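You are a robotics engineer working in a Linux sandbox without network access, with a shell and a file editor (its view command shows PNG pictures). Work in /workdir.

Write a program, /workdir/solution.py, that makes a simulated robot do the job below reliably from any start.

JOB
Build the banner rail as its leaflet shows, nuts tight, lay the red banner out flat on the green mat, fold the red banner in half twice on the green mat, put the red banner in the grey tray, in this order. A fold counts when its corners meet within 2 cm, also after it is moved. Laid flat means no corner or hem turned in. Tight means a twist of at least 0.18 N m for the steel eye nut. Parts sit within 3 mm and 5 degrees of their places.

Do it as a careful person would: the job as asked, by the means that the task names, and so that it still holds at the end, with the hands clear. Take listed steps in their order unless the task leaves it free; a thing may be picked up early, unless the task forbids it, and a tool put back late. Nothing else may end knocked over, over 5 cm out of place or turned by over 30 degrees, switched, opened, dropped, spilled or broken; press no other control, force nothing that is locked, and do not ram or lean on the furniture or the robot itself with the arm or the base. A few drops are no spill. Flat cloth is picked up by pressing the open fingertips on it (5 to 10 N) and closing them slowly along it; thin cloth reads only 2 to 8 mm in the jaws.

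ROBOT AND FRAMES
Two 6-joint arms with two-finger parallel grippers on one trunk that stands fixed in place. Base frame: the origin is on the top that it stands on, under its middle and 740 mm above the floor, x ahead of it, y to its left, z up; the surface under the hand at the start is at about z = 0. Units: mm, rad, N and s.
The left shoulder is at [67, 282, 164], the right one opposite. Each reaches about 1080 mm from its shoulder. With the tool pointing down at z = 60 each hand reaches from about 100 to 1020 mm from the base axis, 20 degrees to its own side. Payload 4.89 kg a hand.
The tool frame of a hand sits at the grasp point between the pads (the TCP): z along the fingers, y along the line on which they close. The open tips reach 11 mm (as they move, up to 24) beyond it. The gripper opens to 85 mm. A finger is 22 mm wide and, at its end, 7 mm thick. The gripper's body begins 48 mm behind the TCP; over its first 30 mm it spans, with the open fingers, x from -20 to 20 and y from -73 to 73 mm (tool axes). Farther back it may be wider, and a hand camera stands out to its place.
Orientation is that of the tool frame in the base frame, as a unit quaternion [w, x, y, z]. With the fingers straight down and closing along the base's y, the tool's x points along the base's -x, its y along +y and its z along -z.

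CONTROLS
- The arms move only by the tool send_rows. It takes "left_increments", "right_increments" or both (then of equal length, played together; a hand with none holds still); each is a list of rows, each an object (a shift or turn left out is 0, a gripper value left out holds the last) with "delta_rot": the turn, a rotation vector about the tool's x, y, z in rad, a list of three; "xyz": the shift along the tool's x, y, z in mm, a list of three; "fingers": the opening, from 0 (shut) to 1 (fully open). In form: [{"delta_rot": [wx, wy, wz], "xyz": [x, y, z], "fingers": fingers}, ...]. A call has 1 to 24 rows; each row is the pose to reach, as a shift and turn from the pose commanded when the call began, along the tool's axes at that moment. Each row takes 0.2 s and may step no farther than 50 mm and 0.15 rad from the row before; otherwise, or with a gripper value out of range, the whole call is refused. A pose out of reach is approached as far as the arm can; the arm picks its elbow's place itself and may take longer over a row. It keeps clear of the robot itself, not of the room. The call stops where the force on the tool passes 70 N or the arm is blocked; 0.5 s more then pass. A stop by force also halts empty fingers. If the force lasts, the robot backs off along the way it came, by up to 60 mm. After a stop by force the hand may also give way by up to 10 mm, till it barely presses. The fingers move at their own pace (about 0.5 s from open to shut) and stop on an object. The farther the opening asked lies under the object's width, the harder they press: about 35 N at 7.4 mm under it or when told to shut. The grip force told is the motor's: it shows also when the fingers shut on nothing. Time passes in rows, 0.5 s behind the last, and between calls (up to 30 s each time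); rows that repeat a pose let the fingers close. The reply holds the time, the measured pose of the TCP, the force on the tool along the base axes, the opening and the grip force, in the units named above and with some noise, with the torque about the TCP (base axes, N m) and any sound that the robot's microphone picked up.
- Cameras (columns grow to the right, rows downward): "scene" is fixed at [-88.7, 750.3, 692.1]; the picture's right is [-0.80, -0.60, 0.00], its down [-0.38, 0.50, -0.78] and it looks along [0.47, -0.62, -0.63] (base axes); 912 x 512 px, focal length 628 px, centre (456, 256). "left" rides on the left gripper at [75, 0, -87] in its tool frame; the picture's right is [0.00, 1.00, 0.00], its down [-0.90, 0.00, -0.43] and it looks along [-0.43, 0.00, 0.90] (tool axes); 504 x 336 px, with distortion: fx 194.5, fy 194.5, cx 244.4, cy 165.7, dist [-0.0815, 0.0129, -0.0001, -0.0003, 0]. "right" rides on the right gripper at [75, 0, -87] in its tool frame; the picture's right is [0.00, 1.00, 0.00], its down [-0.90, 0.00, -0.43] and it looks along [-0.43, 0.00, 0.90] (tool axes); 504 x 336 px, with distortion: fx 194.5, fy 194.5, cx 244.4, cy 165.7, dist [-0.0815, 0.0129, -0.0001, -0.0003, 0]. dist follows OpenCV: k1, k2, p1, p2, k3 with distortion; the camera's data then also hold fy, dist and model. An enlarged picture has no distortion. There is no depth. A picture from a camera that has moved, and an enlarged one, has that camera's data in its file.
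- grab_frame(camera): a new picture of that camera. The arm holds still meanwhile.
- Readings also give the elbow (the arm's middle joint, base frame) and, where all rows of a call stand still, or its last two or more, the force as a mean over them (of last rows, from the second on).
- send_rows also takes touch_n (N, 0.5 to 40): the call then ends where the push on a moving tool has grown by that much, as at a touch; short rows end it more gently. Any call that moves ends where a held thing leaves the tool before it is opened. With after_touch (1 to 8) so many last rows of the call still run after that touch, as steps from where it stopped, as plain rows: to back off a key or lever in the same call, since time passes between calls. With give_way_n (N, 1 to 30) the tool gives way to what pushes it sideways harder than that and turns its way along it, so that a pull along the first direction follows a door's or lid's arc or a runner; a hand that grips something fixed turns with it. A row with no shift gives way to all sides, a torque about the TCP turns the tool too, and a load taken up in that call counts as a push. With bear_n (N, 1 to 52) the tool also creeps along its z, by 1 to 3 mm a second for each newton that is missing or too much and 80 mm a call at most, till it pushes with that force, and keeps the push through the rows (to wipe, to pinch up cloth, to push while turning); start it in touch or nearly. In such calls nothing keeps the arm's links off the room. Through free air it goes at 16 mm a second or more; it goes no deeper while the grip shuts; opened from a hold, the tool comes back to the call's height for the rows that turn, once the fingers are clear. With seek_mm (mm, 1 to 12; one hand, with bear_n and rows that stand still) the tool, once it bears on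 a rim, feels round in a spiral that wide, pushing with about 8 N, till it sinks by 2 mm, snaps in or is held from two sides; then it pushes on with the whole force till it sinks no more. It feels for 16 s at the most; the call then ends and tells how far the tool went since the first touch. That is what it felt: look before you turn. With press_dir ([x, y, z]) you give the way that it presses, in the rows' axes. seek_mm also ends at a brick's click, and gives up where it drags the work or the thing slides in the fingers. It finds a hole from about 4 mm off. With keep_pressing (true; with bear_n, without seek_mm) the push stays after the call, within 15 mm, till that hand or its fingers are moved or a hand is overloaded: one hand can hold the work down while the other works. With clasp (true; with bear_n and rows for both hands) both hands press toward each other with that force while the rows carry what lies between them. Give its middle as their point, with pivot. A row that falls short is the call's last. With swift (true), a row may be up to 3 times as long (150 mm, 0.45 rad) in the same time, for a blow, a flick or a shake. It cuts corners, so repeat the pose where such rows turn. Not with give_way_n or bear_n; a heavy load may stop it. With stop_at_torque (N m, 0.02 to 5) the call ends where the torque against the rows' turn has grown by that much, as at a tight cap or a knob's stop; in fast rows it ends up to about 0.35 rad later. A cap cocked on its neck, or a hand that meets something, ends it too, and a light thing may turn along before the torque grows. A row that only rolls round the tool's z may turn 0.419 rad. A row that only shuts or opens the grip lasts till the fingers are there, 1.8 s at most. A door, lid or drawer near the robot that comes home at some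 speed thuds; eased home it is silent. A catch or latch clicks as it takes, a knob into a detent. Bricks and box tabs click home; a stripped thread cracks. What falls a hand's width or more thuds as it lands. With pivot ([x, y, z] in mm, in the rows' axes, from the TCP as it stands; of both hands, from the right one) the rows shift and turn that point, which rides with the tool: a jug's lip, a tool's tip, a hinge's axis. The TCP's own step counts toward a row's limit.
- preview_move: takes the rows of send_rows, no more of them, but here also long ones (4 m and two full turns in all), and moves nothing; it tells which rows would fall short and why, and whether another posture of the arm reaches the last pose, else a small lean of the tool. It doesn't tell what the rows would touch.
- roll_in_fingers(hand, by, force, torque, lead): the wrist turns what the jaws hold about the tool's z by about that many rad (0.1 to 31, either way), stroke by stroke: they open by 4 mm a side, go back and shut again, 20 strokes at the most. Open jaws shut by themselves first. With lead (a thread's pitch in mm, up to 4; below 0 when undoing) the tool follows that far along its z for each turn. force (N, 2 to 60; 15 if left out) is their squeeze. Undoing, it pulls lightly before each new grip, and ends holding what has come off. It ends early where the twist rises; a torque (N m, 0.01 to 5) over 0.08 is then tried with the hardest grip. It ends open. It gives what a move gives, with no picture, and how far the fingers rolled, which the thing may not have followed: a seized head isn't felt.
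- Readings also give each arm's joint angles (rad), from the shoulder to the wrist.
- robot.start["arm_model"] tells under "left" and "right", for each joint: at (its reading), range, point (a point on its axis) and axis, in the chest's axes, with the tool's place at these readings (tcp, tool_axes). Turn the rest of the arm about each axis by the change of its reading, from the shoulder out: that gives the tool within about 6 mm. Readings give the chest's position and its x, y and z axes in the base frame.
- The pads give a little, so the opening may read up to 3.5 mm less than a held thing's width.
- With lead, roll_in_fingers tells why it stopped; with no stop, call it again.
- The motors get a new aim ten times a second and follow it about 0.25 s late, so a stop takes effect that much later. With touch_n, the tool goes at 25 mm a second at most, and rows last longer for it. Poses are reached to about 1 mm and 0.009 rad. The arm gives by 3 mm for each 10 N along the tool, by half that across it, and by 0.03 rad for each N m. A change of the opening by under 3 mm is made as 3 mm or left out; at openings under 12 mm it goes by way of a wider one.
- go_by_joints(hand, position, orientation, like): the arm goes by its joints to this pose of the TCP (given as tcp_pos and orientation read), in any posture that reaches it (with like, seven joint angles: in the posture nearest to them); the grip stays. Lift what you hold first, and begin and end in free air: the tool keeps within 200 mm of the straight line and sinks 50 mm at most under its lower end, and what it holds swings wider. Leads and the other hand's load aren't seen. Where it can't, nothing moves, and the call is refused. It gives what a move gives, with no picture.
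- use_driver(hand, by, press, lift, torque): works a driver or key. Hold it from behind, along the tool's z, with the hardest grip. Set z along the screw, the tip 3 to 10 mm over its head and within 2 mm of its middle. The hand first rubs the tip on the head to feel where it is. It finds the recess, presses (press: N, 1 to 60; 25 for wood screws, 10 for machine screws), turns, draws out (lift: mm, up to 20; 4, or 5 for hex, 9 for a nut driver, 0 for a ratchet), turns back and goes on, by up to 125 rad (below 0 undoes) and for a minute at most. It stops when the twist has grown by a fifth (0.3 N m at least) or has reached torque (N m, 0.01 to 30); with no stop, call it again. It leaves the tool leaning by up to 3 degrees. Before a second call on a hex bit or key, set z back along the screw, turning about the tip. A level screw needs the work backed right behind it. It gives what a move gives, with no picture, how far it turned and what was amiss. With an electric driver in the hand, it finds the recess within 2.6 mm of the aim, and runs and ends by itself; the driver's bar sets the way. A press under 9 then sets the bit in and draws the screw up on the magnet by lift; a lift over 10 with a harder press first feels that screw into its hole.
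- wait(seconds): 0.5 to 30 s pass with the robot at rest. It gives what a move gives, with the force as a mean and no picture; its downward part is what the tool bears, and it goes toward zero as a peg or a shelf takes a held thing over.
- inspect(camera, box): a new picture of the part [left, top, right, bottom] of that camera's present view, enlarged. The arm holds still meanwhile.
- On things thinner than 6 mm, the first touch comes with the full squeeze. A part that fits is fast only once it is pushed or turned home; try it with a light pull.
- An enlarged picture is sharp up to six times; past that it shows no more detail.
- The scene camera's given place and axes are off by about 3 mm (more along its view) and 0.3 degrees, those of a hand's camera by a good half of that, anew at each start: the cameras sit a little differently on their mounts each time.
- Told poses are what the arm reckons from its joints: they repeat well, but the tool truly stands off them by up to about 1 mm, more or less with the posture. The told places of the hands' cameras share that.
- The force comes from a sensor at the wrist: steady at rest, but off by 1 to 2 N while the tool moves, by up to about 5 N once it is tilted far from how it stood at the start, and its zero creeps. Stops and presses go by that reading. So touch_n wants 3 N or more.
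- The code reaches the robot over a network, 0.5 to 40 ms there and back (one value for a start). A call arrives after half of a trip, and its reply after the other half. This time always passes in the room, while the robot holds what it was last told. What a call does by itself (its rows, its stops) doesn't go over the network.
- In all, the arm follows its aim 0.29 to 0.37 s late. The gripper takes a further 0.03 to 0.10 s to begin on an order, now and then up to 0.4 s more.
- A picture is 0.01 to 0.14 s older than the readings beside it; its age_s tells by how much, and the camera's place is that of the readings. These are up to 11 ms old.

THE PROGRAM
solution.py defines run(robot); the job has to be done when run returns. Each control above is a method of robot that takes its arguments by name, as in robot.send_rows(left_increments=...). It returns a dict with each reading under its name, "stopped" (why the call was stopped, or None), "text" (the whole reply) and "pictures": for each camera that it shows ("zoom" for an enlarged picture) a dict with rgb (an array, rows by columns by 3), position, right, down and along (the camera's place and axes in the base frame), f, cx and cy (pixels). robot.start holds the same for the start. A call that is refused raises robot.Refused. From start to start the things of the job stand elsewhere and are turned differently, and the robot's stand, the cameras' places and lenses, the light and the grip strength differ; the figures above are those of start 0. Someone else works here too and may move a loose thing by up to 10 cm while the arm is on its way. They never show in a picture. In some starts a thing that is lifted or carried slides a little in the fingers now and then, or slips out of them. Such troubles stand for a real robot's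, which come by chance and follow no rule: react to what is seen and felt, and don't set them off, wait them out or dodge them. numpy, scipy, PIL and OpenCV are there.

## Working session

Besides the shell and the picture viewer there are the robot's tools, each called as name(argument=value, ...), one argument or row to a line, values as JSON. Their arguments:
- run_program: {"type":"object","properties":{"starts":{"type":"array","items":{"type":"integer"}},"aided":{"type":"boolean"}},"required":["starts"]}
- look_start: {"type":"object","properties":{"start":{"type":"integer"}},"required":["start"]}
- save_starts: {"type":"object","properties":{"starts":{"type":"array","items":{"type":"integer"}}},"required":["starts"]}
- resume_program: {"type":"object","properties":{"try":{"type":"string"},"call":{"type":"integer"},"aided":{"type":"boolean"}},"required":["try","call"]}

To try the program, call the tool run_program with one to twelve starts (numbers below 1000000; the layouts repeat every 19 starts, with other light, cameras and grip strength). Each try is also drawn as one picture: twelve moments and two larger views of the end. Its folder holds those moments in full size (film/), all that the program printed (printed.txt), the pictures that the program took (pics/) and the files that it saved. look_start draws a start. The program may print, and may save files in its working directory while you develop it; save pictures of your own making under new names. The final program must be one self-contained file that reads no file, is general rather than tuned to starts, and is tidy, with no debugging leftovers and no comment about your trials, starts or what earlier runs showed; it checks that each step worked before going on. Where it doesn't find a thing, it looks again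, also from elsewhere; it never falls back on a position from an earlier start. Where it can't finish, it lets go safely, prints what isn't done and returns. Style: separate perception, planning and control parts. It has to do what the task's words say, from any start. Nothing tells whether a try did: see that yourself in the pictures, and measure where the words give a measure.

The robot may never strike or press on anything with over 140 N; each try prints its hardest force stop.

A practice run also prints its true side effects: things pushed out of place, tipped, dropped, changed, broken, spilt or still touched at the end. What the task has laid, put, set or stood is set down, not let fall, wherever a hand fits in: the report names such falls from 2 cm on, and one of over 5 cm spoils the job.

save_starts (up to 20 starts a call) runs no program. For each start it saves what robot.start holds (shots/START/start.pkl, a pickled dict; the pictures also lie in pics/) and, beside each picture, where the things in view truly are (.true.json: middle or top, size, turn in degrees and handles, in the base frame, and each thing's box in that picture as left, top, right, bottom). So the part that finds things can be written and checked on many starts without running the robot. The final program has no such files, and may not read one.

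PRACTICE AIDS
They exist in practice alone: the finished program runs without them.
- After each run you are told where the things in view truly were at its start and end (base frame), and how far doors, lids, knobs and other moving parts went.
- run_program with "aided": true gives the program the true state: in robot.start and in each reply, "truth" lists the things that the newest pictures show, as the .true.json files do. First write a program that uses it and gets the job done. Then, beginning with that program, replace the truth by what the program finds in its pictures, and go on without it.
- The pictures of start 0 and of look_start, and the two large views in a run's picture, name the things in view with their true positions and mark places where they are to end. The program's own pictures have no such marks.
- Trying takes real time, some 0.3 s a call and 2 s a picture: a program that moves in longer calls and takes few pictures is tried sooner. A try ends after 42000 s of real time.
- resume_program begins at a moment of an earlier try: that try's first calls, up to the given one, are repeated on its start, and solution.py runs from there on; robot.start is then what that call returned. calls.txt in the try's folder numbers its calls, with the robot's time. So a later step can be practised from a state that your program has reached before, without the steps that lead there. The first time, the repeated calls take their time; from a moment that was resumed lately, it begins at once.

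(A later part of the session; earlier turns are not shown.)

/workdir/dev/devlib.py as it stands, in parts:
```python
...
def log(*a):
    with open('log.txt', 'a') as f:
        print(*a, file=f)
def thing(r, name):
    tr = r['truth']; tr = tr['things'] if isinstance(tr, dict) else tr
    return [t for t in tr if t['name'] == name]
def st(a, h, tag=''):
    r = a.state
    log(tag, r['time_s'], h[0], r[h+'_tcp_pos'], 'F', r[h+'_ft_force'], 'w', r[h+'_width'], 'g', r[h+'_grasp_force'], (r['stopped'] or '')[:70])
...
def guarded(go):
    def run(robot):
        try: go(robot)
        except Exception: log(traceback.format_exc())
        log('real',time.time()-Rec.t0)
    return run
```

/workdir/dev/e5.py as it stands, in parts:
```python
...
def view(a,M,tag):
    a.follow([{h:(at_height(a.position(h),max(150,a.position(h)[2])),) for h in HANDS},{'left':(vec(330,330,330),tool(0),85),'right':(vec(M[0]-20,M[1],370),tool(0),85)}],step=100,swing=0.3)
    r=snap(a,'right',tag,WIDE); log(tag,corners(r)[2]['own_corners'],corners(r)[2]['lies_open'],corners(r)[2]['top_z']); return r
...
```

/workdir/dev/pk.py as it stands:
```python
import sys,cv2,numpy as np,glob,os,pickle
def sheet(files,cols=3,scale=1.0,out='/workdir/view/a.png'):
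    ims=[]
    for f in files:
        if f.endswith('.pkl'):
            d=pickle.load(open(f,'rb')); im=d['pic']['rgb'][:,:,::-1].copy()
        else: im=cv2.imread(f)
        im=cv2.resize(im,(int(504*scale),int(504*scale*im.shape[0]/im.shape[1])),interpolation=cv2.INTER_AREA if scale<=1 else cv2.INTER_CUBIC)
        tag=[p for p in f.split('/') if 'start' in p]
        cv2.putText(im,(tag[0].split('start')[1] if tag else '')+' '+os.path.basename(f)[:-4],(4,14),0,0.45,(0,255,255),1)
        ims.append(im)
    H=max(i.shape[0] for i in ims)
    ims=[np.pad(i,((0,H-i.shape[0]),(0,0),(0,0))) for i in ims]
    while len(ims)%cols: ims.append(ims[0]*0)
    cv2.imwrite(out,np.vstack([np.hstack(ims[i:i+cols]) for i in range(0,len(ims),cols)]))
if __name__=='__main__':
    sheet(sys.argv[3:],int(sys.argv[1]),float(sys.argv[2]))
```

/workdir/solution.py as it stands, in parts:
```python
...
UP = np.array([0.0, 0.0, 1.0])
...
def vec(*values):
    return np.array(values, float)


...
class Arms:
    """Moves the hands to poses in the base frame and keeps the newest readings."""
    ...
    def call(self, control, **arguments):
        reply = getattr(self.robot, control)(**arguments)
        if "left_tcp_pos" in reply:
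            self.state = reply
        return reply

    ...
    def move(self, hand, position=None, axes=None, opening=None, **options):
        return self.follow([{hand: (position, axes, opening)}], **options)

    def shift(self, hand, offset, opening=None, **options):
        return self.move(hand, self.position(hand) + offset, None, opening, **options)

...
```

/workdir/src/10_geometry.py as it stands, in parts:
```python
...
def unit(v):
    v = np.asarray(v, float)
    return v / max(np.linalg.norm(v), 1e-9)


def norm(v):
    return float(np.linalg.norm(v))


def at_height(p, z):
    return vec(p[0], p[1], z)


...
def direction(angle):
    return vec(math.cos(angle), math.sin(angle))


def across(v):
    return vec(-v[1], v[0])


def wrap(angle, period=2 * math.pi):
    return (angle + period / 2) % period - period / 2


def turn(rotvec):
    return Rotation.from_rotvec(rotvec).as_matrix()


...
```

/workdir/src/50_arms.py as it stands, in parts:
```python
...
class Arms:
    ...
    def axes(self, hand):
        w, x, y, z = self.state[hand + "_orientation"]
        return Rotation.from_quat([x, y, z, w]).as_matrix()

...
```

```bash
cd /workdir && cut -c1-420 runs/010_start0/log.txt; python dev/pk.py 3 1 runs/010_start0/*.pkl
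```

```text
start 114.8 r [252.2, 235.1, 92.6] F [0.2, 0.3, 1.2] w 6.0 g 33.9 stopped in row 1 (right hand): the force on the tool changed by as muc
[ 1.089  0.562  0.     1.513  2.075  1.574 -1.998] [([252.0, 235.0, 71.0], 177.0, 0)] [371.0, 234.0, 29.0]
bear 116.4 r [252.3, 235.2, 92.6] F [-0.4, -1.0, 7.3] w 6.0 g 34.1 
[([252.0, 235.0, 71.0], 177.0, 1)]
seek 130.7 r [257.9, 236.5, 90.2] F [-0.7, -1.4, 1.0] w 6.0 g 34.2 stopped in row 4 (right hand): it sank and bears again, or is held fro
time_s: 130.7
left_tcp_pos: [-174.1, 718.2, 400.7]
left_orientation: [0.003, 0.901, -0.433, -0.002]
left_ft_force: [1.0, -0.1, 0.4]
left_mean force: [0.97, -0.37, 0.54]
left_ft_torque: [0.06, 0.14, -0.02]
left_width: 44.8
left_grasp_force: 0.1
left_joint angles: [-2.594, -0.311, 0.0, 1.693, 1.384, 1.578, -0.347]
left_elbow: [174.9, 358.0, 569.0]
right_tcp_pos: [257.9, 236.5, 90.2]
right_orientation: [0.003, 1.0, -0.027, 0.002]
right_ft_force: [-0.7, -1.4, 1.0]
right_mean force: [1.1, -0.39, 7.6]
right_ft_torque: [0.0, 0.05, 0.0]
right_width: 6.0
right_grasp_force: 34.2
right_joint angles: [1.0
[([258.0, 236.0, 69.0], 177.0, 1)]
turn 132.0 r [257.4, 235.7, 90.1] F [-0.4, -6.0, 7.3] w 6.0 g 33.6 
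[-0.24, 0.06, 0.05] -1.105 [([258.0, 236.0, 69.0], 125.0, 1)]
turn 133.4 r [256.6, 235.0, 89.8] F [-3.1, -3.6, 5.6] w 6.0 g 33.6 
[-0.11, 0.15, 0.03] -0.206 [([258.0, 236.0, 68.0], 74.0, 0)]
turn 134.7 r [256.0, 235.1, 89.9] F [-1.4, 1.0, 4.7] w 6.0 g 33.8 
[-0.06, 0.36, 0.04] 0.695 [([258.0, 236.0, 68.0], 22.0, 0)]
turn 136.1 r [256.2, 236.1, 89.7] F [-1.7, 1.0, 3.9] w 6.0 g 33.6 
[0.15, 0.18, 0.04] 1.593 [([258.0, 236.0, 68.0], -29.0, 0)]
turn 137.5 r [256.6, 235.7, 89.6] F [0.1, 2.1, 3.4] w 6.0 g 34.0 
[0.08, 0.17, 0.03] 2.496 [([258.0, 235.0, 68.0], -81.0, 0)]
roll 193.3 r [256.4, 234.4, 88.1] F [0.3, 0.4, 0.0] w 12.8 g 0.0 
time_s: 193.3
left_tcp_pos: [-174.2, 718.2, 400.7]
left_orientation: [0.003, 0.901, -0.433, -0.002]
left_ft_force: [1.1, -0.3, 0.7]
left_mean force: [0.94, -0.49, 0.72]
left_ft_torque: [0.08, 0.15, -0.02]
left_width: 44.8
left_grasp_force: 0.0
left_joint angles: [-2.594, -0.312, 0.0, 1.693, 1.384, 1.578, -0.347]
left_elbow: [174.9, 358.0, 569.0]
right_tcp_pos: [256.4, 234.4, 88.1]
right_orientation: [0.003, 0.412, 0.911, -0.001]
right_ft_force: [0.3, 0.4, 0.0]
right_mean force: [0.29, 0.3, 0.1]
right_ft_torque: [-0.06, 0.05, 0.0]
right_width: 12.8
right_grasp_force: 0.0
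right_joint angles: [1.
[([257.0, 235.0, 68.0], -49.0, 0)]
real 832.6255252361298
```

View /workdir/view/a.png

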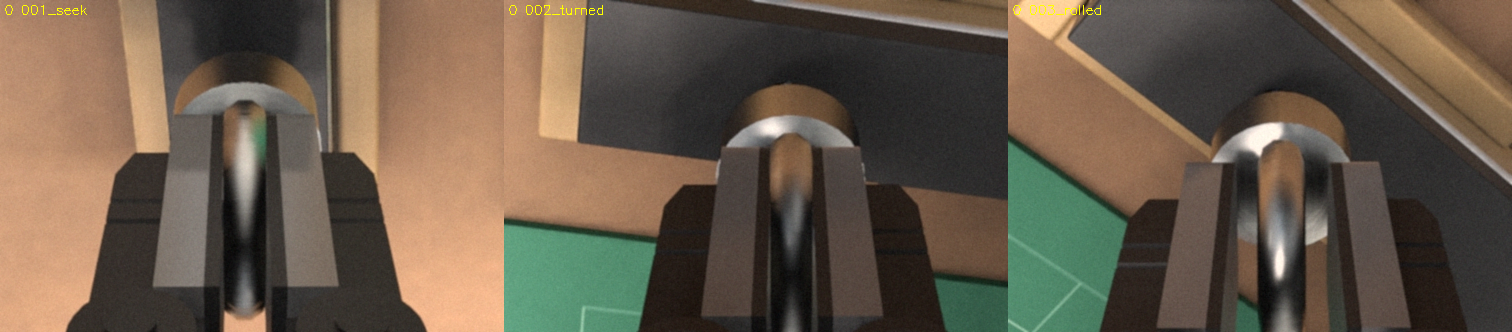

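```bash
cd /workdir && cat >> dev/devlib.py <<'E'
def extra(r): return ' | '.join(l for l in r['text'].split('\n') if not l.startswith(('time_s','left_','right_','chest')))[:400]
E
cat > dev/e8.py <<'E'
def tr(a,name): return [(t['centre'],t['yaw'],t['tilt']) for t in thing(a.state,name) if t['centre'][2]>30]
def S(a,tag): 
    r=a.state; log(tag,r['time_s'],r['right_tcp_pos'],r.get('right_mean force',r['right_ft_force']),'T',r['right_ft_torque'][2],'j',r['right_joint angles'][-1],'w',r['right_width'],tr(a,'steel eye nut'),extra(r)[:150])
def pull(a):
    a.call('send_rows',right_increments=[{'xyz':[0,0,-3]}]*4); S(a,'  pull'); a.call('send_rows',right_increments=[{'xyz':[0,0,3]}]*3); S(a,'  back')
def go(robot):
    a=Arms(robot); h='right'
    a.shift(h,UP*4); a.move(h,vec(256.6,235.3,95)); a.move(h,vec(256.6,235.3,85),touch_n=5); S(a,'touch')
    r=a.call('send_rows',right_increments=[{}]*3,bear_n=6); S(a,'bear')
    r=a.call('send_rows',right_increments=[{'delta_rot':[0,0,0.39*i]} for i in range(1,5)],bear_n=6); S(a,'turn')
    r=a.call('send_rows',right_increments=[{'delta_rot':[0,0,0.39*i]} for i in range(1,9)],bear_n=6); S(a,'turn')
    pull(a)
    for k in range(6):
        a.call('send_rows',right_increments=[{'fingers':0.45}]+[{'delta_rot':[0,0,-math.pi*i/8]} for i in range(1,9)]+[{'delta_rot':[0,0,-math.pi],'fingers':0}]); S(a,'regrip')
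        r=a.call('send_rows',right_increments=[{'delta_rot':[0,0,math.pi*i/8]} for i in range(1,9)],bear_n=6 if k<4 else 15,stop_at_torque=0.3); S(a,'turn')
        if k%2: pull(a)
run=guarded(go)
E
cat src/*.py dev/devlib.py dev/e8.py > solution.py
```

```text
(no output)
```

resume_program(
  try="009_start0",
  call=90,
  aided=true,
)

```text
start 0: the program ran to its end; ended at 175 s after 26 calls; force stops 0; side effects: rail eye is still touched; picture: runs/011_start0/film.png
truly, at the start (base frame, mm): black clamp strip middle [348.0, 297.0, 5.0], turned 1.0 degrees; white nylon spacer middle [368.0, 423.0, 5.0], turned 15.0 degrees; steel eye nut middle [274.0, 437.0, 8.0], turned 161.0 degrees; steel eye nut middle [389.0, 364.0, 8.0], turned 29.0 degrees; red banner middle [347.0, -36.0, 23.0], its own corners [[218.0, -102.0, 4.0], [331.0, -54.0, 4.0], [498.0, -105.0, 4.0], [369.0, 24.0, 39.0]], 24% lying open; green mat top [372.0, -100.0, 3.0], turned -90.0 degrees; grey tray top [327.0, -535.0, 4.0], turned -103.0 degrees; banner rail leaflet middle [644.0, 200.0, 133.0], turned -90.0 degrees; banner rail middle [372.0, 235.0, 29.0], turned 0.0 degrees
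truly, at the end (base frame, mm): black clamp strip middle [373.0, 236.0, 29.0], turned 0.0 degrees; white nylon spacer middle [121.0, 293.0, 5.0], turned 81.0 degrees; white nylon spacer middle [594.0, 491.0, 9.0], turned -141.0 degrees; steel eye nut middle [258.0, 236.0, 65.0], turned -90.0 degrees; red banner middle [347.0, -36.0, 23.0], its own corners [[218.0, -102.0, 4.0], [331.0, -54.0, 4.0], [498.0, -105.0, 4.0], [369.0, 24.0, 39.0]], 24% lying open; banner rail middle [373.0, 236.0, 29.0], turned 0.0 degrees; banner rail leaflet middle [644.0, 200.0, 133.0], turned -90.0 degrees
```

```bash
cd /workdir && cut -c1-300 runs/011_start0/log.txt
```

```text
touch 117.9 [256.8, 235.1, 90.4] [0.0, -0.5, 0.7] T 0.01 j -2.004 w 6.0 [([257.0, 235.0, 69.0], 177.0, 0)] right joints allow a turn about the tool's z of: [5.061, -1.047] | stopped in row 1 (right hand): the force on the tool changed by as much as was aske
bear 119.3 [256.8, 235.1, 90.4] [-0.55, -1.74, 5.05] T -0.01 j -2.004 w 6.0 [([257.0, 235.0, 69.0], 177.0, 0)] right joints allow a turn about the tool's z of: [5.061, -1.047]
turn 120.9 [255.7, 234.3, 90.1] [-3.2, -2.8, 5.5] T 0.04 j -0.45 w 6.0 [([257.0, 235.0, 68.0], 88.0, 0)] right joints allow a turn about the tool's z of: [3.491, -2.618]
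turn 123.5 [257.0, 236.1, 89.7] [1.4, 1.5, 6.6] T 0.03 j 2.67 w 6.0 [([258.0, 235.0, 68.0], -91.0, 1)] right joints allow a turn about the tool's z of: [0.349, -5.585]
  pull 125.0 [256.7, 234.8, 89.9] [0.56, 1.47, 0.98] T 0.03 j 2.674 w 6.0 [([258.0, 234.0, 68.0], -91.0, 0)] right joints allow a turn about the tool's z of: [0.349, -5.585]
  back 126.4 [256.7, 235.1, 89.9] [-0.34, 0.61, 4.47] T 0.03 j 2.674 w 6.0 [([258.0, 234.0, 68.0], -91.0, 0)] right joints allow a turn about the tool's z of: [0.349, -5.585]
regrip 130.5 [256.9, 235.2, 87.2] [-0.3, 0.0, 0.9] T 0.03 j -0.471 w 6.0 [([258.0, 234.0, 68.0], -91.0, 0)] right joints allow a turn about the tool's z of: [3.491, -2.443]
turn 133.1 [256.6, 234.4, 86.7] [-2.0, -2.8, 5.8] T 0.03 j 2.67 w 6.0 [([258.0, 235.0, 67.0], 89.0, 0)] right joints allow a turn about the tool's z of: [0.349, -5.585]
regrip 137.1 [256.7, 235.1, 84.6] [0.3, 0.1, 0.5] T 0.03 j -0.468 w 6.0 [([258.0, 235.0, 68.0], 89.0, 0)] right joints allow a turn about the tool's z of: [3.491, -2.443]
turn 139.6 [256.7, 235.5, 84.1] [-0.8, -0.4, 5.8] T 0.03 j 2.67 w 6.0 [([258.0, 236.0, 67.0], -91.0, 0)] right joints allow a turn about the tool's z of: [0.349, -5.585]
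  pull 141.2 [256.7, 235.5, 84.2] [-0.09, -0.23, 0.55] T -0.02 j 2.672 w 6.0 [([258.0, 235.0, 67.0], -91.0, 0)] right joints allow a turn about the tool's z of: [0.349, -5.585]
  back 142.5 [256.6, 235.7, 84.3] [-0.7, -0.8, 5.84] T -0.01 j 2.674 w 6.0 [([258.0, 236.0, 67.0], -91.0, 0)] right joints allow a turn about the tool's z of: [0.349, -5.585]
regrip 146.7 [256.7, 235.2, 84.3] [0.1, -0.7, 6.4] T -0.02 j -0.473 w 6.0 [([258.0, 236.0, 67.0], -91.0, 0)] right joints allow a turn about the tool's z of: [3.491, -2.443]
turn 149.2 [256.8, 235.2, 83.8] [-1.4, -1.8, 6.7] T 0.02 j 2.667 w 6.0 [([258.0, 235.0, 67.0], 89.0, 0)] right joints allow a turn about the tool's z of: [0.349, -5.585]
regrip 153.2 [256.9, 235.6, 83.6] [-0.7, -0.7, 6.1] T -0.01 j -0.469 w 6.0 [([258.0, 235.0, 66.0], 89.0, 0)] right joints allow a turn about the tool's z of: [3.491, -2.443]
turn 155.8 [257.0, 235.3, 83.1] [-0.5, -1.1, 4.5] T 0.02 j 2.662 w 6.0 [([258.0, 236.0, 66.0], -91.0, 0)] right joints allow a turn about the tool's z of: [0.349, -5.585]
  pull 157.3 [257.1, 235.1, 83.3] [0.58, -0.3, -1.5] T 0.02 j 2.667 w 6.0 [([258.0, 235.0, 66.0], -91.0, 0)] right joints allow a turn about the tool's z of: [0.349, -5.585]
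  back 158.7 [257.1, 235.2, 83.1] [-0.22, -0.83, 2.96] T 0.02 j 2.669 w 6.0 [([258.0, 236.0, 66.0], -91.0, 0)] right joints allow a turn about the tool's z of: [0.349, -5.585]
regrip 162.2 [256.9, 235.4, 83.2] [-0.6, -0.3, 5.9] T 0.02 j -0.468 w 6.0 [([258.0, 236.0, 66.0], -91.0, 0)] right joints allow a turn about the tool's z of: [3.491, -2.443]
turn 164.8 [256.9, 235.7, 82.5] [-2.3, -3.8, 13.4] T 0.04 j 2.669 w 6.0 [([258.0, 236.0, 65.0], 89.0, 0)] right joints allow a turn about the tool's z of: [0.349, -5.585]
regrip 169.2 [256.5, 235.2, 76.1] [0.2, -0.5, 0.0] T 0.01 j -0.471 w 22.0 [([258.0, 235.0, 66.0], 89.0, 0)] right joints allow a turn about the tool's z of: [3.491, -2.443]
turn 171.7 [256.5, 235.4, 73.7] [-2.7, -4.5, 15.7] T 0.03 j 2.669 w 22.0 [([258.0, 236.0, 65.0], -90.0, 0)] right joints allow a turn about the tool's z of: [0.349, -5.585]
  pull 173.3 [256.6, 235.4, 73.8] [-1.55, -2.89, 9.44] T 0.03 j 2.672 w 22.0 [([258.0, 236.0, 65.0], -90.0, 0)] right joints allow a turn about the tool's z of: [0.349, -5.585]
  back 174.6 [256.6, 235.4, 73.7] [-2.04, -3.86, 13.33] T 0.03 j 2.672 w 22.0 [([258.0, 236.0, 65.0], -90.0, 0)] right joints allow a turn about the tool's z of: [0.349, -5.585]
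real 284.53485321998596
```

```bash
cd /workdir
python - <<'E'
import json,glob,numpy as np
for s in range(19):
    T={}
    for f in glob.glob(f'shots/{s}/**/*.true.json',recursive=True):
        d=json.load(open(f)); d=d['things'] if isinstance(d,dict) else d
        for t in d:
            c=t.get('centre',t.get('top')); T[(t['name'],tuple(c))]=t
    out=[]
    for (n,c),t in sorted(T.items()):
        if 'spacer' in n or 'nut' in n or 'strip' in n:
            dl=np.hypot(c[0]-60,c[1]-420); dr=np.hypot(c[0]-60,c[1]+420)
            out.append(f"{n.split()[-1][:3]}({c[0]:.0f},{c[1]:.0f}{'' if 'spa' in n else ',%d'%t['yaw']})"+(f"L{dl:.0f}" if dl<175 else '')+(f"R{dr:.0f}" if dr>890 else ''))
        if n=='banner rail': out.append(f"rail({c[0]:.0f},{c[1]:.0f})")
    print(s,' '.join(out))
E
```

```text
0 rail(372,235) str(348,297,1) nut(274,437,161) nut(389,364,29) spa(368,423)R898
1 str(274,326,2) nut(267,393,-107) spa(385,391) spa(481,351)
2 rail(372,235) str(368,299,-2) nut(328,450,117)R910 nut(485,400,90)R924 spa(242,399) spa(593,460)R1029
3 str(281,273,-8) nut(250,381,20) nut(383,407,104) spa(305,342) spa(319,386)
4 rail(322,185) str(284,264,1) nut(263,392,166) nut(450,377,155) spa(377,425)R903
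5 rail(372,235) str(384,306,0) nut(171,362,-104)L125 nut(281,382,-63) spa(284,445)R894 spa(442,401)R906
6 str(307,479,5)R932 nut(453,406,52)R915 nut(495,335,146) spa(198,357)L152 spa(392,359)
7 rail(372,235) str(291,327,-10) nut(317,457,-10)R914 nut(453,474,43)R977 spa(386,446)R925 spa(506,321)
8 str(250,261,8) nut(275,364,-162) nut(355,340,119) spa(67,291)L129 spa(261,424)
9 rail(372,235) str(335,309,5) nut(388,449,-36)R929 nut(478,378,-180)R901 spa(228,432)L168 spa(340,411)
10 rail(372,235) str(373,311,-3) nut(79,264,-94)L157 nut(383,373,-99) spa(296,388) spa(523,387)R930
11 rail(372,235) str(342,320,4) nut(328,385,74) nut(450,418,-160)R924 spa(219,421)L159 spa(376,406)
12 rail(372,185) str(364,271,-1) nut(37,172,-7) nut(375,348,125) spa(176,391)L120 spa(446,372)
13 rail(322,185) str(297,254,179) nut(90,282,79)L141 nut(259,411,128) spa(40,226) spa(365,319)
14 rail(322,185) str(323,244,-1) nut(282,403,101) nut(423,355,171) spa(51,286)L134 spa(378,402)
15 rail(372,235) str(300,312,5) nut(380,442,-59)R919 nut(477,400,154)R920 spa(259,398) spa(300,430)
16 rail(372,235) str(372,307,0) nut(263,356,108) nut(387,450,37)R929 spa(538,456)R998
17 rail(372,235) str(303,340,4) nut(407,451,106)R938 nut(490,322,15) spa(214,421)L154 spa(422,392)
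18 rail(372,235) str(372,307,0) nut(250,361,-32) nut(279,450,72)R897 spa(449,355)
```

```bash
cd /workdir && python dev/pk.py 4 0.8 $(for s in 5 12 13; do ls runs/009_start$s/{002,006,007,008}*.pkl; done); python - <<'E'
import pickle
for n in ('001_sv0','002_sv0z','006_stud'):
    p=pickle.load(open(f'runs/009_start0/{n}.pkl','rb'))['pic']; print({k:v for k,v in p.items() if k!='rgb'})
E
```

```text
{'position': array([346.8, 270.7, 386.7]), 'right': array([-0.0018,  1.    , -0.0043]), 'down': array([0.9027, 0.0034, 0.4301]), 'along': array([ 0.4302, -0.0031, -0.9027]), 'f': 194.5, 'cx': 244.4, 'cy': 165.7, 'fy': 194.5, 'dist': array([-0.0815,  0.0129, -0.0001, -0.0003,  0.    ]), 'model': 'radial', 'age_s': 0.042}
{'position': array([346.8, 270.7, 386.7]), 'right': array([-0.0018,  1.    , -0.0038]), 'down': array([0.9028, 0.0033, 0.4301]), 'along': array([ 0.4301, -0.0026, -0.9028]), 'f': 311.9, 'cx': 175.3, 'cy': 298.4, 'age_s': 0.038}
{'position': array([213.1, 235.1, 198.6]), 'right': array([-0.0016,  1.    , -0.0034]), 'down': array([0.9025, 0.0029, 0.4305]), 'along': array([ 0.4305, -0.0024, -0.9025]), 'f': 816.8, 'cx': 247.3, 'cy': 316.8, 'age_s': 0.025}
```

View /workdir/view/a.png

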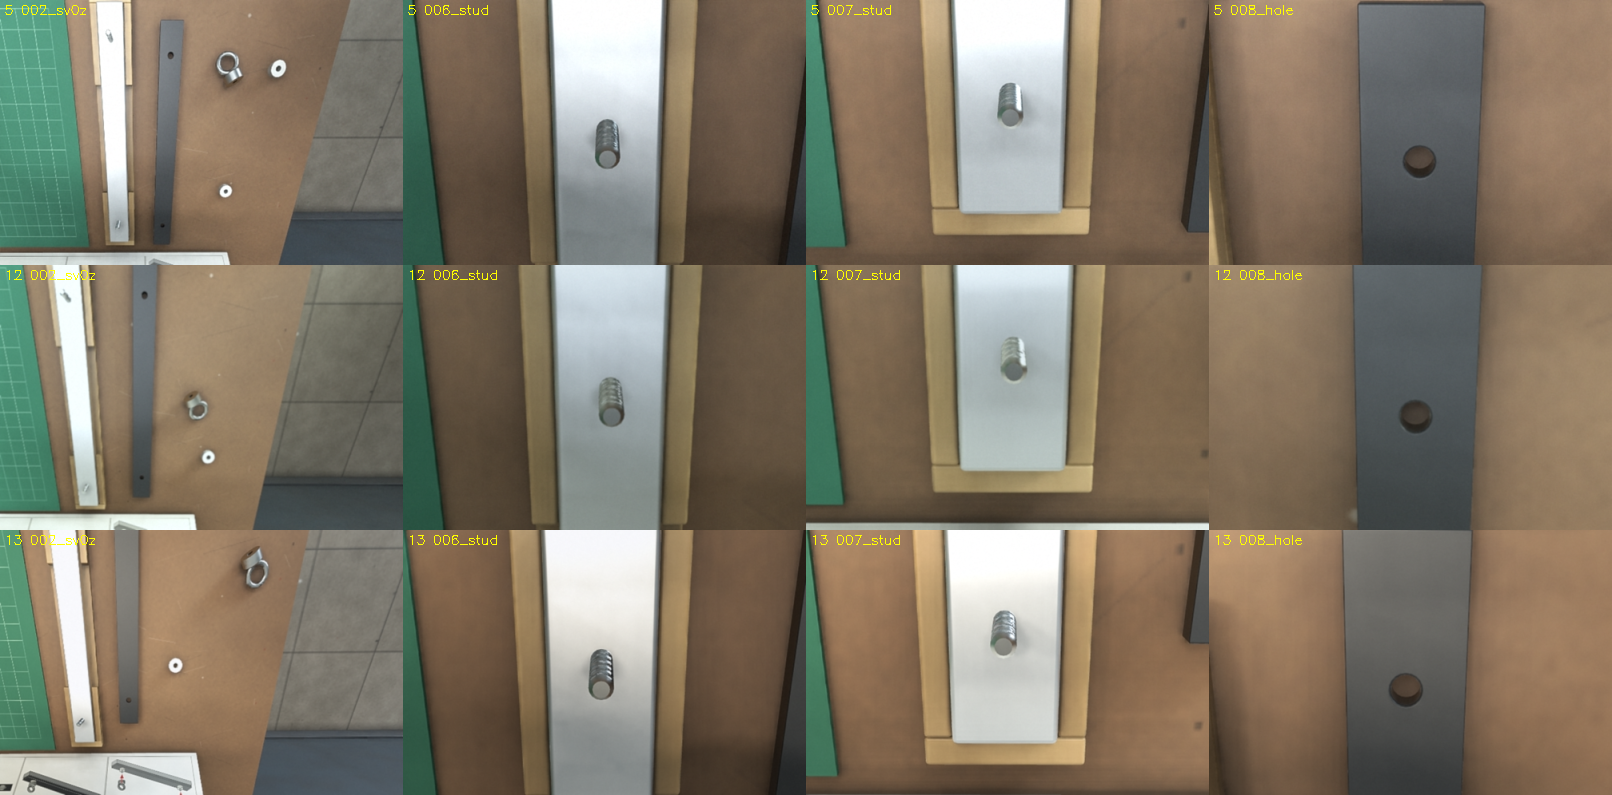

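```bash
cd /workdir && cat > src/20_vision.py <<'E'

# ======================================================================================
# Perception: cameras, top views and outline fitting
# ======================================================================================

class View:
    """A picture with its camera; mount corrects the told camera pose (shift, turn; camera axes)."""

    def __init__(self, picture, mount=np.zeros(6)):
        self.picture = picture
        self.rgb = np.asarray(picture["rgb"])[:, :, :3]
        told = np.array([picture["right"], picture["down"], picture["along"]], float).T
        self.eye = np.array(picture["position"], float) + told @ mount[:3]
        self.axes = told @ turn(mount[3:])
        self.focal = vec(picture["f"], picture.get("fy", picture["f"]))
        self.centre = vec(picture["cx"], picture["cy"]) - 0.5
        self.radial = np.array(picture.get("dist", [0, 0]), float)[:2]
        self.tensors = {}

    def project(self, points):
        local = (np.asarray(points, float) - self.eye) @ self.axes
        xy = local[..., :2] / np.maximum(local[..., 2:], 1.0)
        r2 = np.minimum((xy ** 2).sum(-1, keepdims=True), 9.0)
        return xy * (1 + self.radial[0] * r2 + self.radial[1] * r2 ** 2) * self.focal + self.centre

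    def scale(self, point):
        """Pixels to a millimetre at this point."""
        return self.focal[0] / max(1.0, (np.asarray(point, float) - self.eye) @ self.axes[:, 2])

    def shows(self, pixels, margin=1.0):
        height, width = self.rgb.shape[:2]
        return ((pixels[..., 0] >= margin) & (pixels[..., 0] <= width - 1 - margin)
                & (pixels[..., 1] >= margin) & (pixels[..., 1] <= height - 1 - margin))

    def edge_strength(self, pixels, normals, blur):
        """How clearly (0 to 1) the picture has an edge across the normals at these pixels."""
        blur = round(blur, 1)
        if blur not in self.tensors:
            image = np.log(self.rgb.astype(np.float32) + 25.0)
            gx, gy = (ndimage.gaussian_filter(image, (blur, blur, 0), order=order) * (2.5 * blur)
                      for order in ((0, 1, 0), (1, 0, 0)))
            self.tensors[blur] = [(a * b).mean(2) for a, b in ((gx, gx), (gx, gy), (gy, gy))]
        where = [pixels[..., 1], pixels[..., 0]]
        xx, xy, yy = (ndimage.map_coordinates(t, where, order=1) for t in self.tensors[blur])
        nx, ny = normals[..., 0], normals[..., 1]
        over = np.maximum(xx * nx * nx + 2 * xy * nx * ny + yy * ny * ny, 0)
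        strength = np.maximum(np.sqrt(over) - np.sqrt(np.maximum(xx + yy - over, 0)), 0)
        return strength / (strength + 0.15)


class Plan:
    """A picture laid out on a level plane; columns run along angle, rows across it."""

    def __init__(self, view, centre, half, z, pitch, angle=0.0):
        self.view, self.z, self.pitch = view, z, pitch
        self.basis = np.array([direction(angle), across(direction(angle))])
        count = np.round(np.ones(2) * half / pitch).astype(int)
        self.origin = np.asarray(centre[:2], float) - (count * pitch) @ self.basis
        self.xy = self.point(np.stack(np.meshgrid(*(np.arange(2 * n + 1) for n in count)), -1))
        pixels = view.project(np.dstack([self.xy, np.full(self.xy.shape[:2], z)])).astype(np.float32)
        shrink = pitch * view.scale(at_height(centre, z))
        source = cv2.GaussianBlur(view.rgb, (0, 0), 0.4 * shrink) if shrink > 1.5 else view.rgb
        self.rgb = cv2.remap(source, pixels[..., 0], pixels[..., 1], cv2.INTER_LINEAR,
                             borderMode=cv2.BORDER_REPLICATE)
        self.seen = view.shows(pixels)

    def point(self, pixels):
        return self.origin + (np.asarray(pixels, float) * self.pitch) @ self.basis

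    def pixel(self, points):
        return (np.asarray(points, float)[..., :2] - self.origin) @ self.basis.T / self.pitch


def arc(centre, u, v, angles):
    """Points and tangents of a circle spanned by the radii u and v."""
    c, s = np.cos(angles)[:, None], np.sin(angles)[:, None]
    return np.hstack([centre + c * u + s * v, (c * v - s * u) / norm(u)])


def line(a, b, gap=1.0):
    shares = np.linspace(0.05, 0.95, max(2, int(norm(b - a) / gap)))[:, None]
    return np.hstack([a + shares * (b - a), np.tile(unit(b - a), (len(shares), 1))])


def circle(centre, axis, radius, gap=1.0):
    u = unit(np.cross(axis, vec(0.3, 0.9, 0.1))) * radius
    return arc(centre, u, np.cross(axis, u), np.linspace(0, 2 * math.pi, int(6.3 * radius / gap), endpoint=False))


def cylinder(eye, foot, top, radius, bore=0.0, gap=1.0):
    """The visible edges of a cylinder, as points with tangents."""
    near, far = (top, foot) if (eye - top) @ (top - foot) > (eye - foot) @ (foot - top) else (foot, top)
    axis = unit(near - far)
    side = unit(np.cross(axis, eye - near)) * radius
    front = np.cross(side, axis)
    half = np.linspace(-1.5, 1.5, int(3 * radius / gap))
    slant = norm(np.cross(axis, unit(eye - near)))
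    edges = [circle(near, axis, radius, gap), arc(far, front, side, half)]
    edges += [line(far + s, near + s, gap / max(slant, 0.05)) for s in (side, -side)]
    if bore and slant < 0.97:
        edges.append(circle(near, axis, bore, gap))
    return np.vstack(edges)


def outline_score(view, edges, blur, shifts=np.zeros((1, 2))):
    """The mean edge strength along the edges, for each level shift of them."""
    middle = edges[:, :3].mean(0)
    pixels = view.project(edges[:, :3])
    run = view.project(edges[:, :3] + 0.2 * edges[:, 3:]) - pixels
    normals = run[:, ::-1] * (1, -1) / np.maximum(np.linalg.norm(run, axis=1, keepdims=True), 1e-6)
    moves = view.project(middle + np.pad(shifts, ((0, 0), (0, 1)))) - view.project(middle)
    blur = max(0.9, blur * view.scale(middle))
    return view.edge_strength(pixels + moves[:, None], normals, blur).mean(1)


class Sighting:
    """Where a thing was seen: its place on the table, its heading and how well the outline fitted."""

    def __init__(self, shape, xy, angle, score):
        self.shape, self.xy, self.angle, self.score = shape, np.asarray(xy, float), angle, score


def fit_outline(view, shape, xy, reach, angles=(0.0,), blur=0.8):
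    """Searches round xy, and over the angles, for the pose at which shape(eye, xy, angle) fits best."""
    ticks = np.arange(-reach, reach + 0.01, 1.3 * blur)
    shifts = np.stack(np.meshgrid(ticks, ticks), -1).reshape(-1, 2)
    leads = []
    for angle in angles:
        scores = outline_score(view, shape(view.eye, xy, angle)[::2], blur, shifts)
        leads.append((scores.max(), *(xy + shifts[scores.argmax()]), angle))
    free = 3 if len(angles) > 1 else 2
    best = None
    for lead in sorted(leads, reverse=True)[:3]:
        pose = np.array(lead[1:])
        for width in (blur, 0.25):
            def misfit(change):
                x, y, angle = pose + np.pad(change, (0, 3 - free))
                return -outline_score(view, shape(view.eye, vec(x, y), angle), width)[0]
            steps = np.vstack([np.zeros(free), np.diag(vec(1, 1, 0.07)[:free] * width)])
            found = optimize.minimize(misfit, steps[0], method="Nelder-Mead",
                                      options={"initial_simplex": steps, "xatol": 0.02, "fatol": 1e-3, "maxfev": 70})
            pose[:free] += found.x
        if best is None or -found.fun > best.score:
            best = Sighting(shape, pose[:2], pose[2], -found.fun)
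    return best
E
cat > src/22_shapes.py <<'E'

# ======================================================================================
# Perception: the parts of the rail kit
# ======================================================================================

MAT_SIZE, MAT_TOP = vec(560, 340), 3.0
RAIL_SIZE, RAIL_TOP = vec(300, 30), 24.5
STUD_OFFSET, STUD_TOP = 115.0, 51.0
STRIP_SIZE, STRIP_THICKNESS = vec(300, 28), 9.0
SPACER_RADIUS, SPACER_HEIGHT = 9.0, 10.0
NUT_RADIUS, NUT_BASE_HEIGHT, NUT_HEIGHT = 11.0, 12.0, 40.0
EYE_HEIGHT, EYE_RADIUS, EYE_WIRE = 24.5, 12.5, 3.0
NUT_DROOP = math.radians(17)


def stud(foot_z):
    def shape(eye, xy, angle):
        top = at_height(xy, STUD_TOP)
        return np.vstack([cylinder(eye, at_height(xy, foot_z), top - 0.7 * UP, 3.0, gap=0.4),
                          circle(top, UP, 2.2, 0.4)])
    return shape


def strip_end(eye, xy, angle):
    """The end of the strip that angle points to, placed by its hole."""
    hole, along = at_height(xy, STRIP_THICKNESS), at_height(direction(angle), 0)
    side, end = np.cross(UP, along) * STRIP_SIZE[1] / 2, hole + along * (STRIP_SIZE[0] / 2 - STUD_OFFSET)
    return np.vstack([circle(hole, UP, 3.6, 0.4), line(end - side, end + side, 1.0)]
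                     + [line(hole + s - 25 * along, end + s, 2.0) for s in (side, -side)])


def flat_spacer(floor):
    def shape(eye, xy, angle):
        return cylinder(eye, at_height(xy, floor), at_height(xy, floor + SPACER_HEIGHT), SPACER_RADIUS, 3.3, 0.7)
    return shape


def tipped_spacer(floor):
    def shape(eye, xy, angle):
        middle, half = at_height(xy, floor + SPACER_RADIUS), at_height(direction(angle), 0) * SPACER_HEIGHT / 2
        return cylinder(eye, middle - half, middle + half, SPACER_RADIUS, 3.3, 0.7)
    return shape


def nut_edges(eye, foot, axis, side):
    """An eye nut whose base begins at foot; side lies in the plane of the eye."""
    def in_base(points):
        height = (points - foot) @ axis
        return ((height > 0.2) & (height < NUT_BASE_HEIGHT - 0.2)
                & (np.linalg.norm(points - foot - height[..., None] * axis, axis=-1) < NUT_RADIUS - 0.2))

    def in_eye(points):
        offset = points - foot - EYE_HEIGHT * axis
        spread = np.hypot(offset @ axis, offset @ side) - EYE_RADIUS
        return np.hypot(spread, offset @ np.cross(axis, side)) < EYE_WIRE - 0.4

    wire = arc(foot + EYE_HEIGHT * axis, axis * EYE_RADIUS, side * EYE_RADIUS, np.arange(0, 6.28, 0.1))
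    rim = np.cross(wire[:, 3:], eye - wire[:, :3])
    rim = np.pad(EYE_WIRE * rim / np.linalg.norm(rim, axis=1, keepdims=True), ((0, 0), (0, 3)))
    edges = np.vstack([cylinder(eye, foot, foot + NUT_BASE_HEIGHT * axis, NUT_RADIUS), wire + rim, wire - rim])
    rays = edges[:, None, :3] + np.arange(0, 36, 3.0)[:, None] * unit(eye - foot)
    return edges[~(in_base(rays) | in_eye(rays)).any(1)]


def lying_nut_frame(xy, angle, floor):
    """Foot and axis of a nut on its side; xy is the middle of its base and angle points to its eye."""
    axis = at_height(direction(angle) * math.cos(NUT_DROOP), -math.sin(NUT_DROOP))
    height = NUT_RADIUS * math.cos(NUT_DROOP) + NUT_BASE_HEIGHT / 2 * math.sin(NUT_DROOP)
    return at_height(xy, floor + height) - axis * NUT_BASE_HEIGHT / 2, axis


def lying_nut(floor):
    def shape(eye, xy, angle):
        foot, axis = lying_nut_frame(xy - 11 * direction(angle), angle, floor)
        return nut_edges(eye, foot, axis, at_height(across(direction(angle)), 0))
    return shape


def standing_nut(floor):
    def shape(eye, xy, angle):
        return nut_edges(eye, at_height(xy, floor), UP, at_height(direction(angle), 0))
    return shape
E
cat > dev/lib.py <<'E'
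import glob,pickle,sys,os,time,json
src=''.join(open(f).read() for f in sorted(glob.glob('/workdir/src/*.py')))
exec(compile(src,'src','exec'),globals())
def load(f):
    d=pickle.load(open(f,'rb')); tr=d.get('truth') or []; d['truth']=tr['things'] if isinstance(tr,dict) else tr; return d
def tru(d,name): return [t for t in d['truth'] if name in t['name']]
def draw(view,edges,im=None,col=(0,255,0)):
    im=cv2.resize(view.rgb[:,:,::-1],None,fx=2,fy=2,interpolation=cv2.INTER_CUBIC) if im is None else im
    for p in view.project(edges[:,:3]): cv2.circle(im,tuple(int(round(v*2+0.5)) for v in p),1,col,-1)
    return im
def crop(view,im,P,half,size=260):
    c=view.project(P)*2; w=half*view.scale(P)*2
    return cv2.warpAffine(im,np.array([[size/2/w,0,size/2-c[0]*size/2/w],[0,size/2/w,size/2-c[1]*size/2/w]]),(size,size))
def label(im,t):
    for k,l in enumerate(t.split('\n')): cv2.putText(im,l,(3,13+14*k),0,0.42,(0,255,255),1)
    return im
def sheet(ims,cols,out='/workdir/view/a.png'):
    H=max(i.shape[0] for i in ims); W=max(i.shape[1] for i in ims)
    ims=[np.pad(i,((0,H-i.shape[0]),(0,W-i.shape[1]),(0,0))) for i in ims]
    while len(ims)%cols: ims.append(ims[0]*0)
    cv2.imwrite(out,np.vstack([np.hstack(ims[i:i+cols]) for i in range(0,len(ims),cols)]))
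np.set_printoptions(precision=2,suppress=True,linewidth=160)
E
cat > dev/t1.py <<'E'
from lib import *
ims=[]
for s in (0,5,12,13):
    R=f'/workdir/runs/009_start{s}/'
    def go(n,shape,xy,z,half,reach,angles=(0.,),blur=0.8):
        d=load(glob.glob(R+n+'*.pkl')[0]); v=View(d['pic']); xy=xy(d)
        t=time.time(); f=fit_outline(v,shape,xy,reach,angles,blur)
        print(s,n,f.xy-xy,round(math.degrees(f.angle),1),round(f.score,2),round(time.time()-t,2))
        ims.append(label(crop(v,draw(v,shape(v.eye,f.xy,f.angle)),at_height(f.xy,z),half),f'{s} {n} {f.score:.2f}'))
    near=lambda d,name:min((np.array(t['centre'][:2]) for t in tru(d,name)),key=lambda p:norm(p-d['state']['right_tcp_pos'][:2]))
    go('006',stud(RAIL_TOP),lambda d:near(d,'banner rail')-(115,0) if 0 else np.array([t for t in d['truth'] if t['name']=='banner rail'][0]['centre'][:2])-(115,0),40,12,8,blur=0.5)
    go('007',stud(RAIL_TOP),lambda d:np.array([t for t in d['truth'] if t['name']=='banner rail'][0]['centre'][:2])+(115,0),40,12,8,blur=0.5)
    d=load(glob.glob(R+'008*')[0]); st=tru(d,'strip')[0]; y=wrap(math.radians(st['yaw']),math.pi)
    go('008',strip_end,lambda d:np.array(st['centre'][:2])-115*direction(y),9,25,8,y+math.pi+np.array([-.04,0,.04]))
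    go('017',flat_spacer(0),lambda d:near(d,'spacer'),5,16,8)
    go('021',lying_nut(0),lambda d:near(d,'nut'),10,28,10,np.arange(0,6.28,0.2),1.1)
    go('029',standing_nut(3),lambda d:near(d,'nut'),20,25,8,np.arange(0,3.14,0.2))
sheet(ims,6)
E
cd dev && python t1.py
```

```text
0 006 [-1.47  0.6 ] 0.0 0.61 0.09
0 007 [-1.55  0.86] 0.0 0.41 0.12
0 008 [-1.87  1.14] 181.0 0.39 0.21
0 017 [-2.25 -1.  ] 0.0 0.75 0.09
0 021 [-2.41  5.01] 300.9 0.33 0.7
0 029 [ 3.13 -0.2 ] -0.9 0.45 0.47
5 006 [0.78 1.48] 0.0 0.62 0.11
5 007 [0.64 1.4 ] 0.0 0.44 0.09
5 008 [2.02 2.76] 179.6 0.52 0.23
5 017 [0.54 2.17] 0.0 0.77 0.09
5 021 [3.28 1.57] 160.1 0.26 0.54
5 029 [-1.22  0.77] -0.4 0.53 0.45
12 006 [-1.48  0.99] 0.0 0.55 0.09
12 007 [-2.26  0.96] 0.0 0.37 0.09
12 008 [-1.98  0.56] 179.2 0.41 0.24
12 017 [-2.22 -0.45] 0.0 0.72 0.09
12 021 [ 1.07 -1.81] 228.8 0.25 0.51
12 029 [ 0.37 -2.11] -0.5 0.55 0.44
13 006 [ 2.02 -0.99] 0.0 0.64 0.11
13 007 [ 1.72 -0.97] 0.0 0.47 0.09
13 008 [ 2.32 -0.72] 179.7 0.43 0.34
13 017 [2.17 0.69] 0.0 0.73 0.1
13 021 [-0.95 -0.03] -7.6 0.3 0.55
13 029 [3.55 2.57] 93.5 0.28 0.42
```

View /workdir/view/a.png

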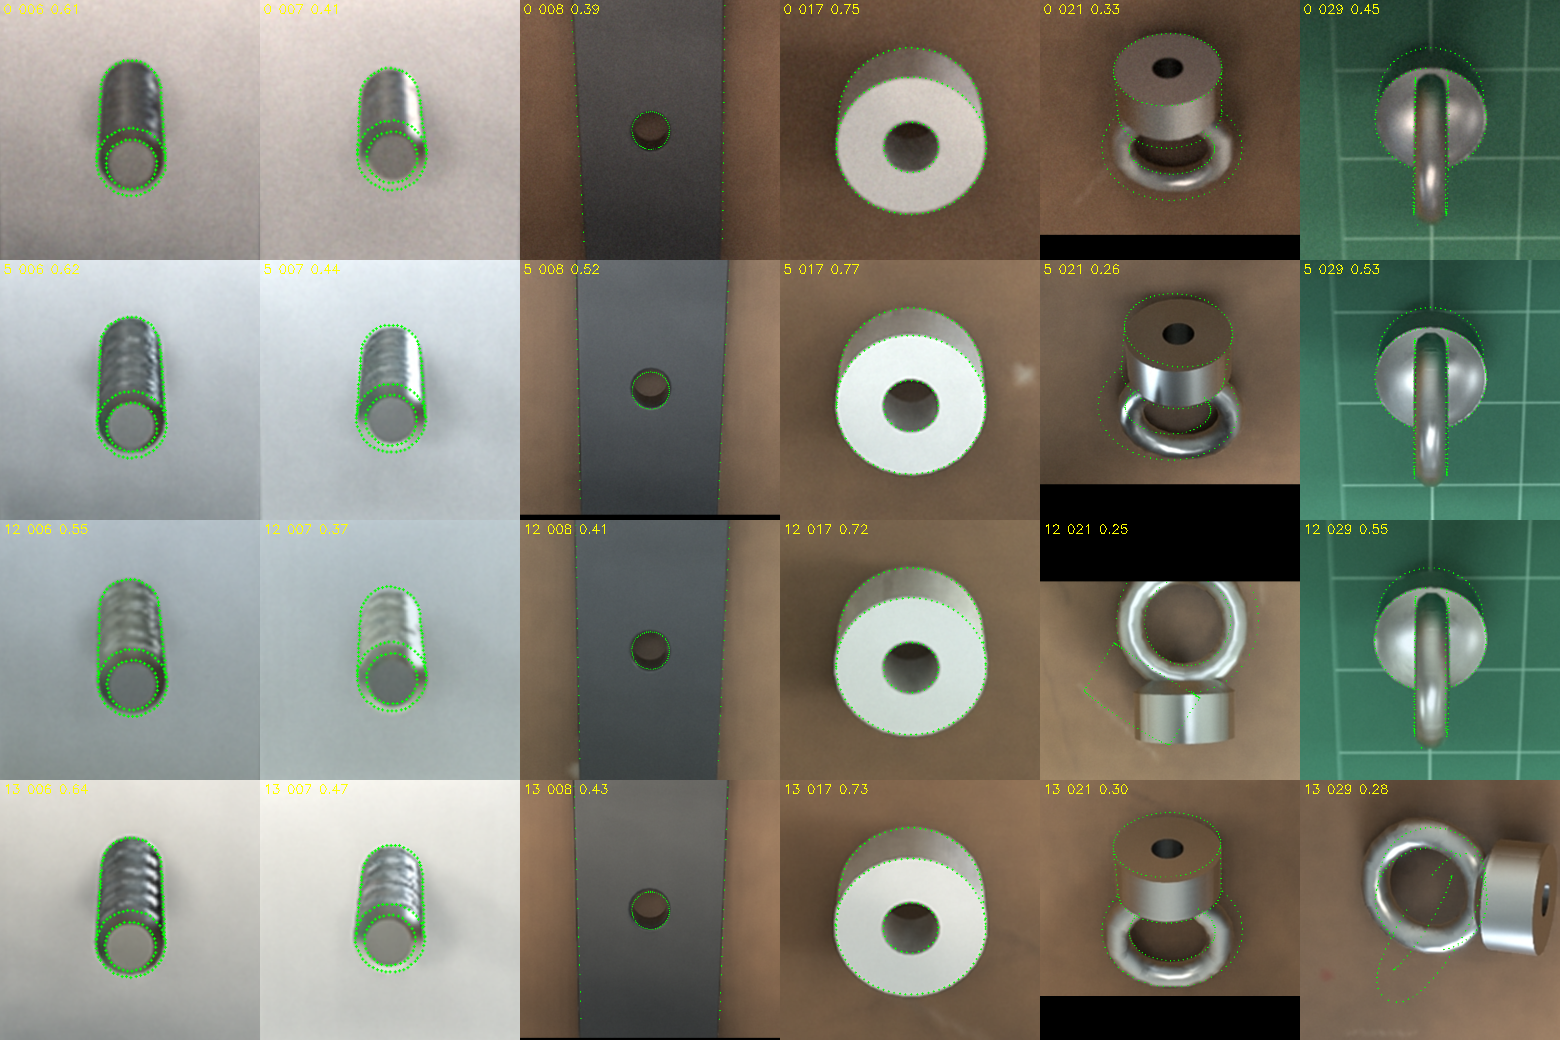

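```bash
cd /workdir/dev && cat > t2.py <<'E'
from lib import *
import lib
items=[]
for s,n,kind in [(0,'021',0),(5,'021',0),(13,'021',0),(13,'029',0),(0,'029',1),(5,'029',1),(12,'029',1),(0,'028',1),(5,'028',1),(12,'021',0)]:
    d=load(glob.glob(f'/workdir/runs/009_start{s}/{n}*.pkl')[0]); v=View(d['pic'])
    t=min(tru(d,'nut'),key=lambda t:norm(np.array(t['centre'][:2])-d['state'][d['hand']+'_tcp_pos'][:2]))
    items.append([v,kind,np.array(t['centre'][:2]),math.radians(t['yaw']-(0 if kind else 90)),np.array(t['centre'][:2])])
names=['EYE_HEIGHT','EYE_RADIUS','EYE_WIRE','NUT_BASE_HEIGHT','NUT_RADIUS','NUT_DROOP']
def setp(p):
    for n,x in zip(names,p): setattr(lib,n,x)
p=np.array([24.,11,3,11,11,0.297]); setp(p)
sh=lambda k:standing_nut(3) if k else lying_nut(0)
for it in range(4):
    for I in items:
        f=fit_outline(I[0],sh(I[1]),I[2],5 if it==0 else 1,I[3]+np.array([-.03,0,.03]),0.8); I[2],I[3]=f.xy,f.angle
    def cost(q):
        setp(q); return -np.mean([outline_score(I[0],sh(I[1])(I[0].eye,I[2],I[3]),0.5 if it<2 else 0.25)[0] for I in items[:-1]])
    r=optimize.minimize(cost,p,method='Nelder-Mead',options={'initial_simplex':np.vstack([p,p+np.diag([.8,.6,.3,.6,.3,.03])]),'maxfev':250}); p=r.x; setp(p); print(p,r.fun)
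ims=[]
for v,k,xy,a,t in items:
    e=sh(k)(v.eye,xy,a); ims.append(label(crop(v,draw(v,e),at_height(xy,20 if k else 8),26,310),'%.2f %s'%(outline_score(v,e,.25)[0],xy-t)))
sheet(ims,5)
E
python t2.py
```

```text
[24.41 11.26  2.74 10.53 10.95  0.29] -0.5662240577684108
[24.33 11.35  2.79 10.43 10.97  0.29] -0.5693288854097325
[24.36 11.37  2.83 10.28 10.99  0.3 ] -0.5229516540001051
[24.33 11.39  2.84 10.23 11.    0.3 ] -0.5245200255345369
```

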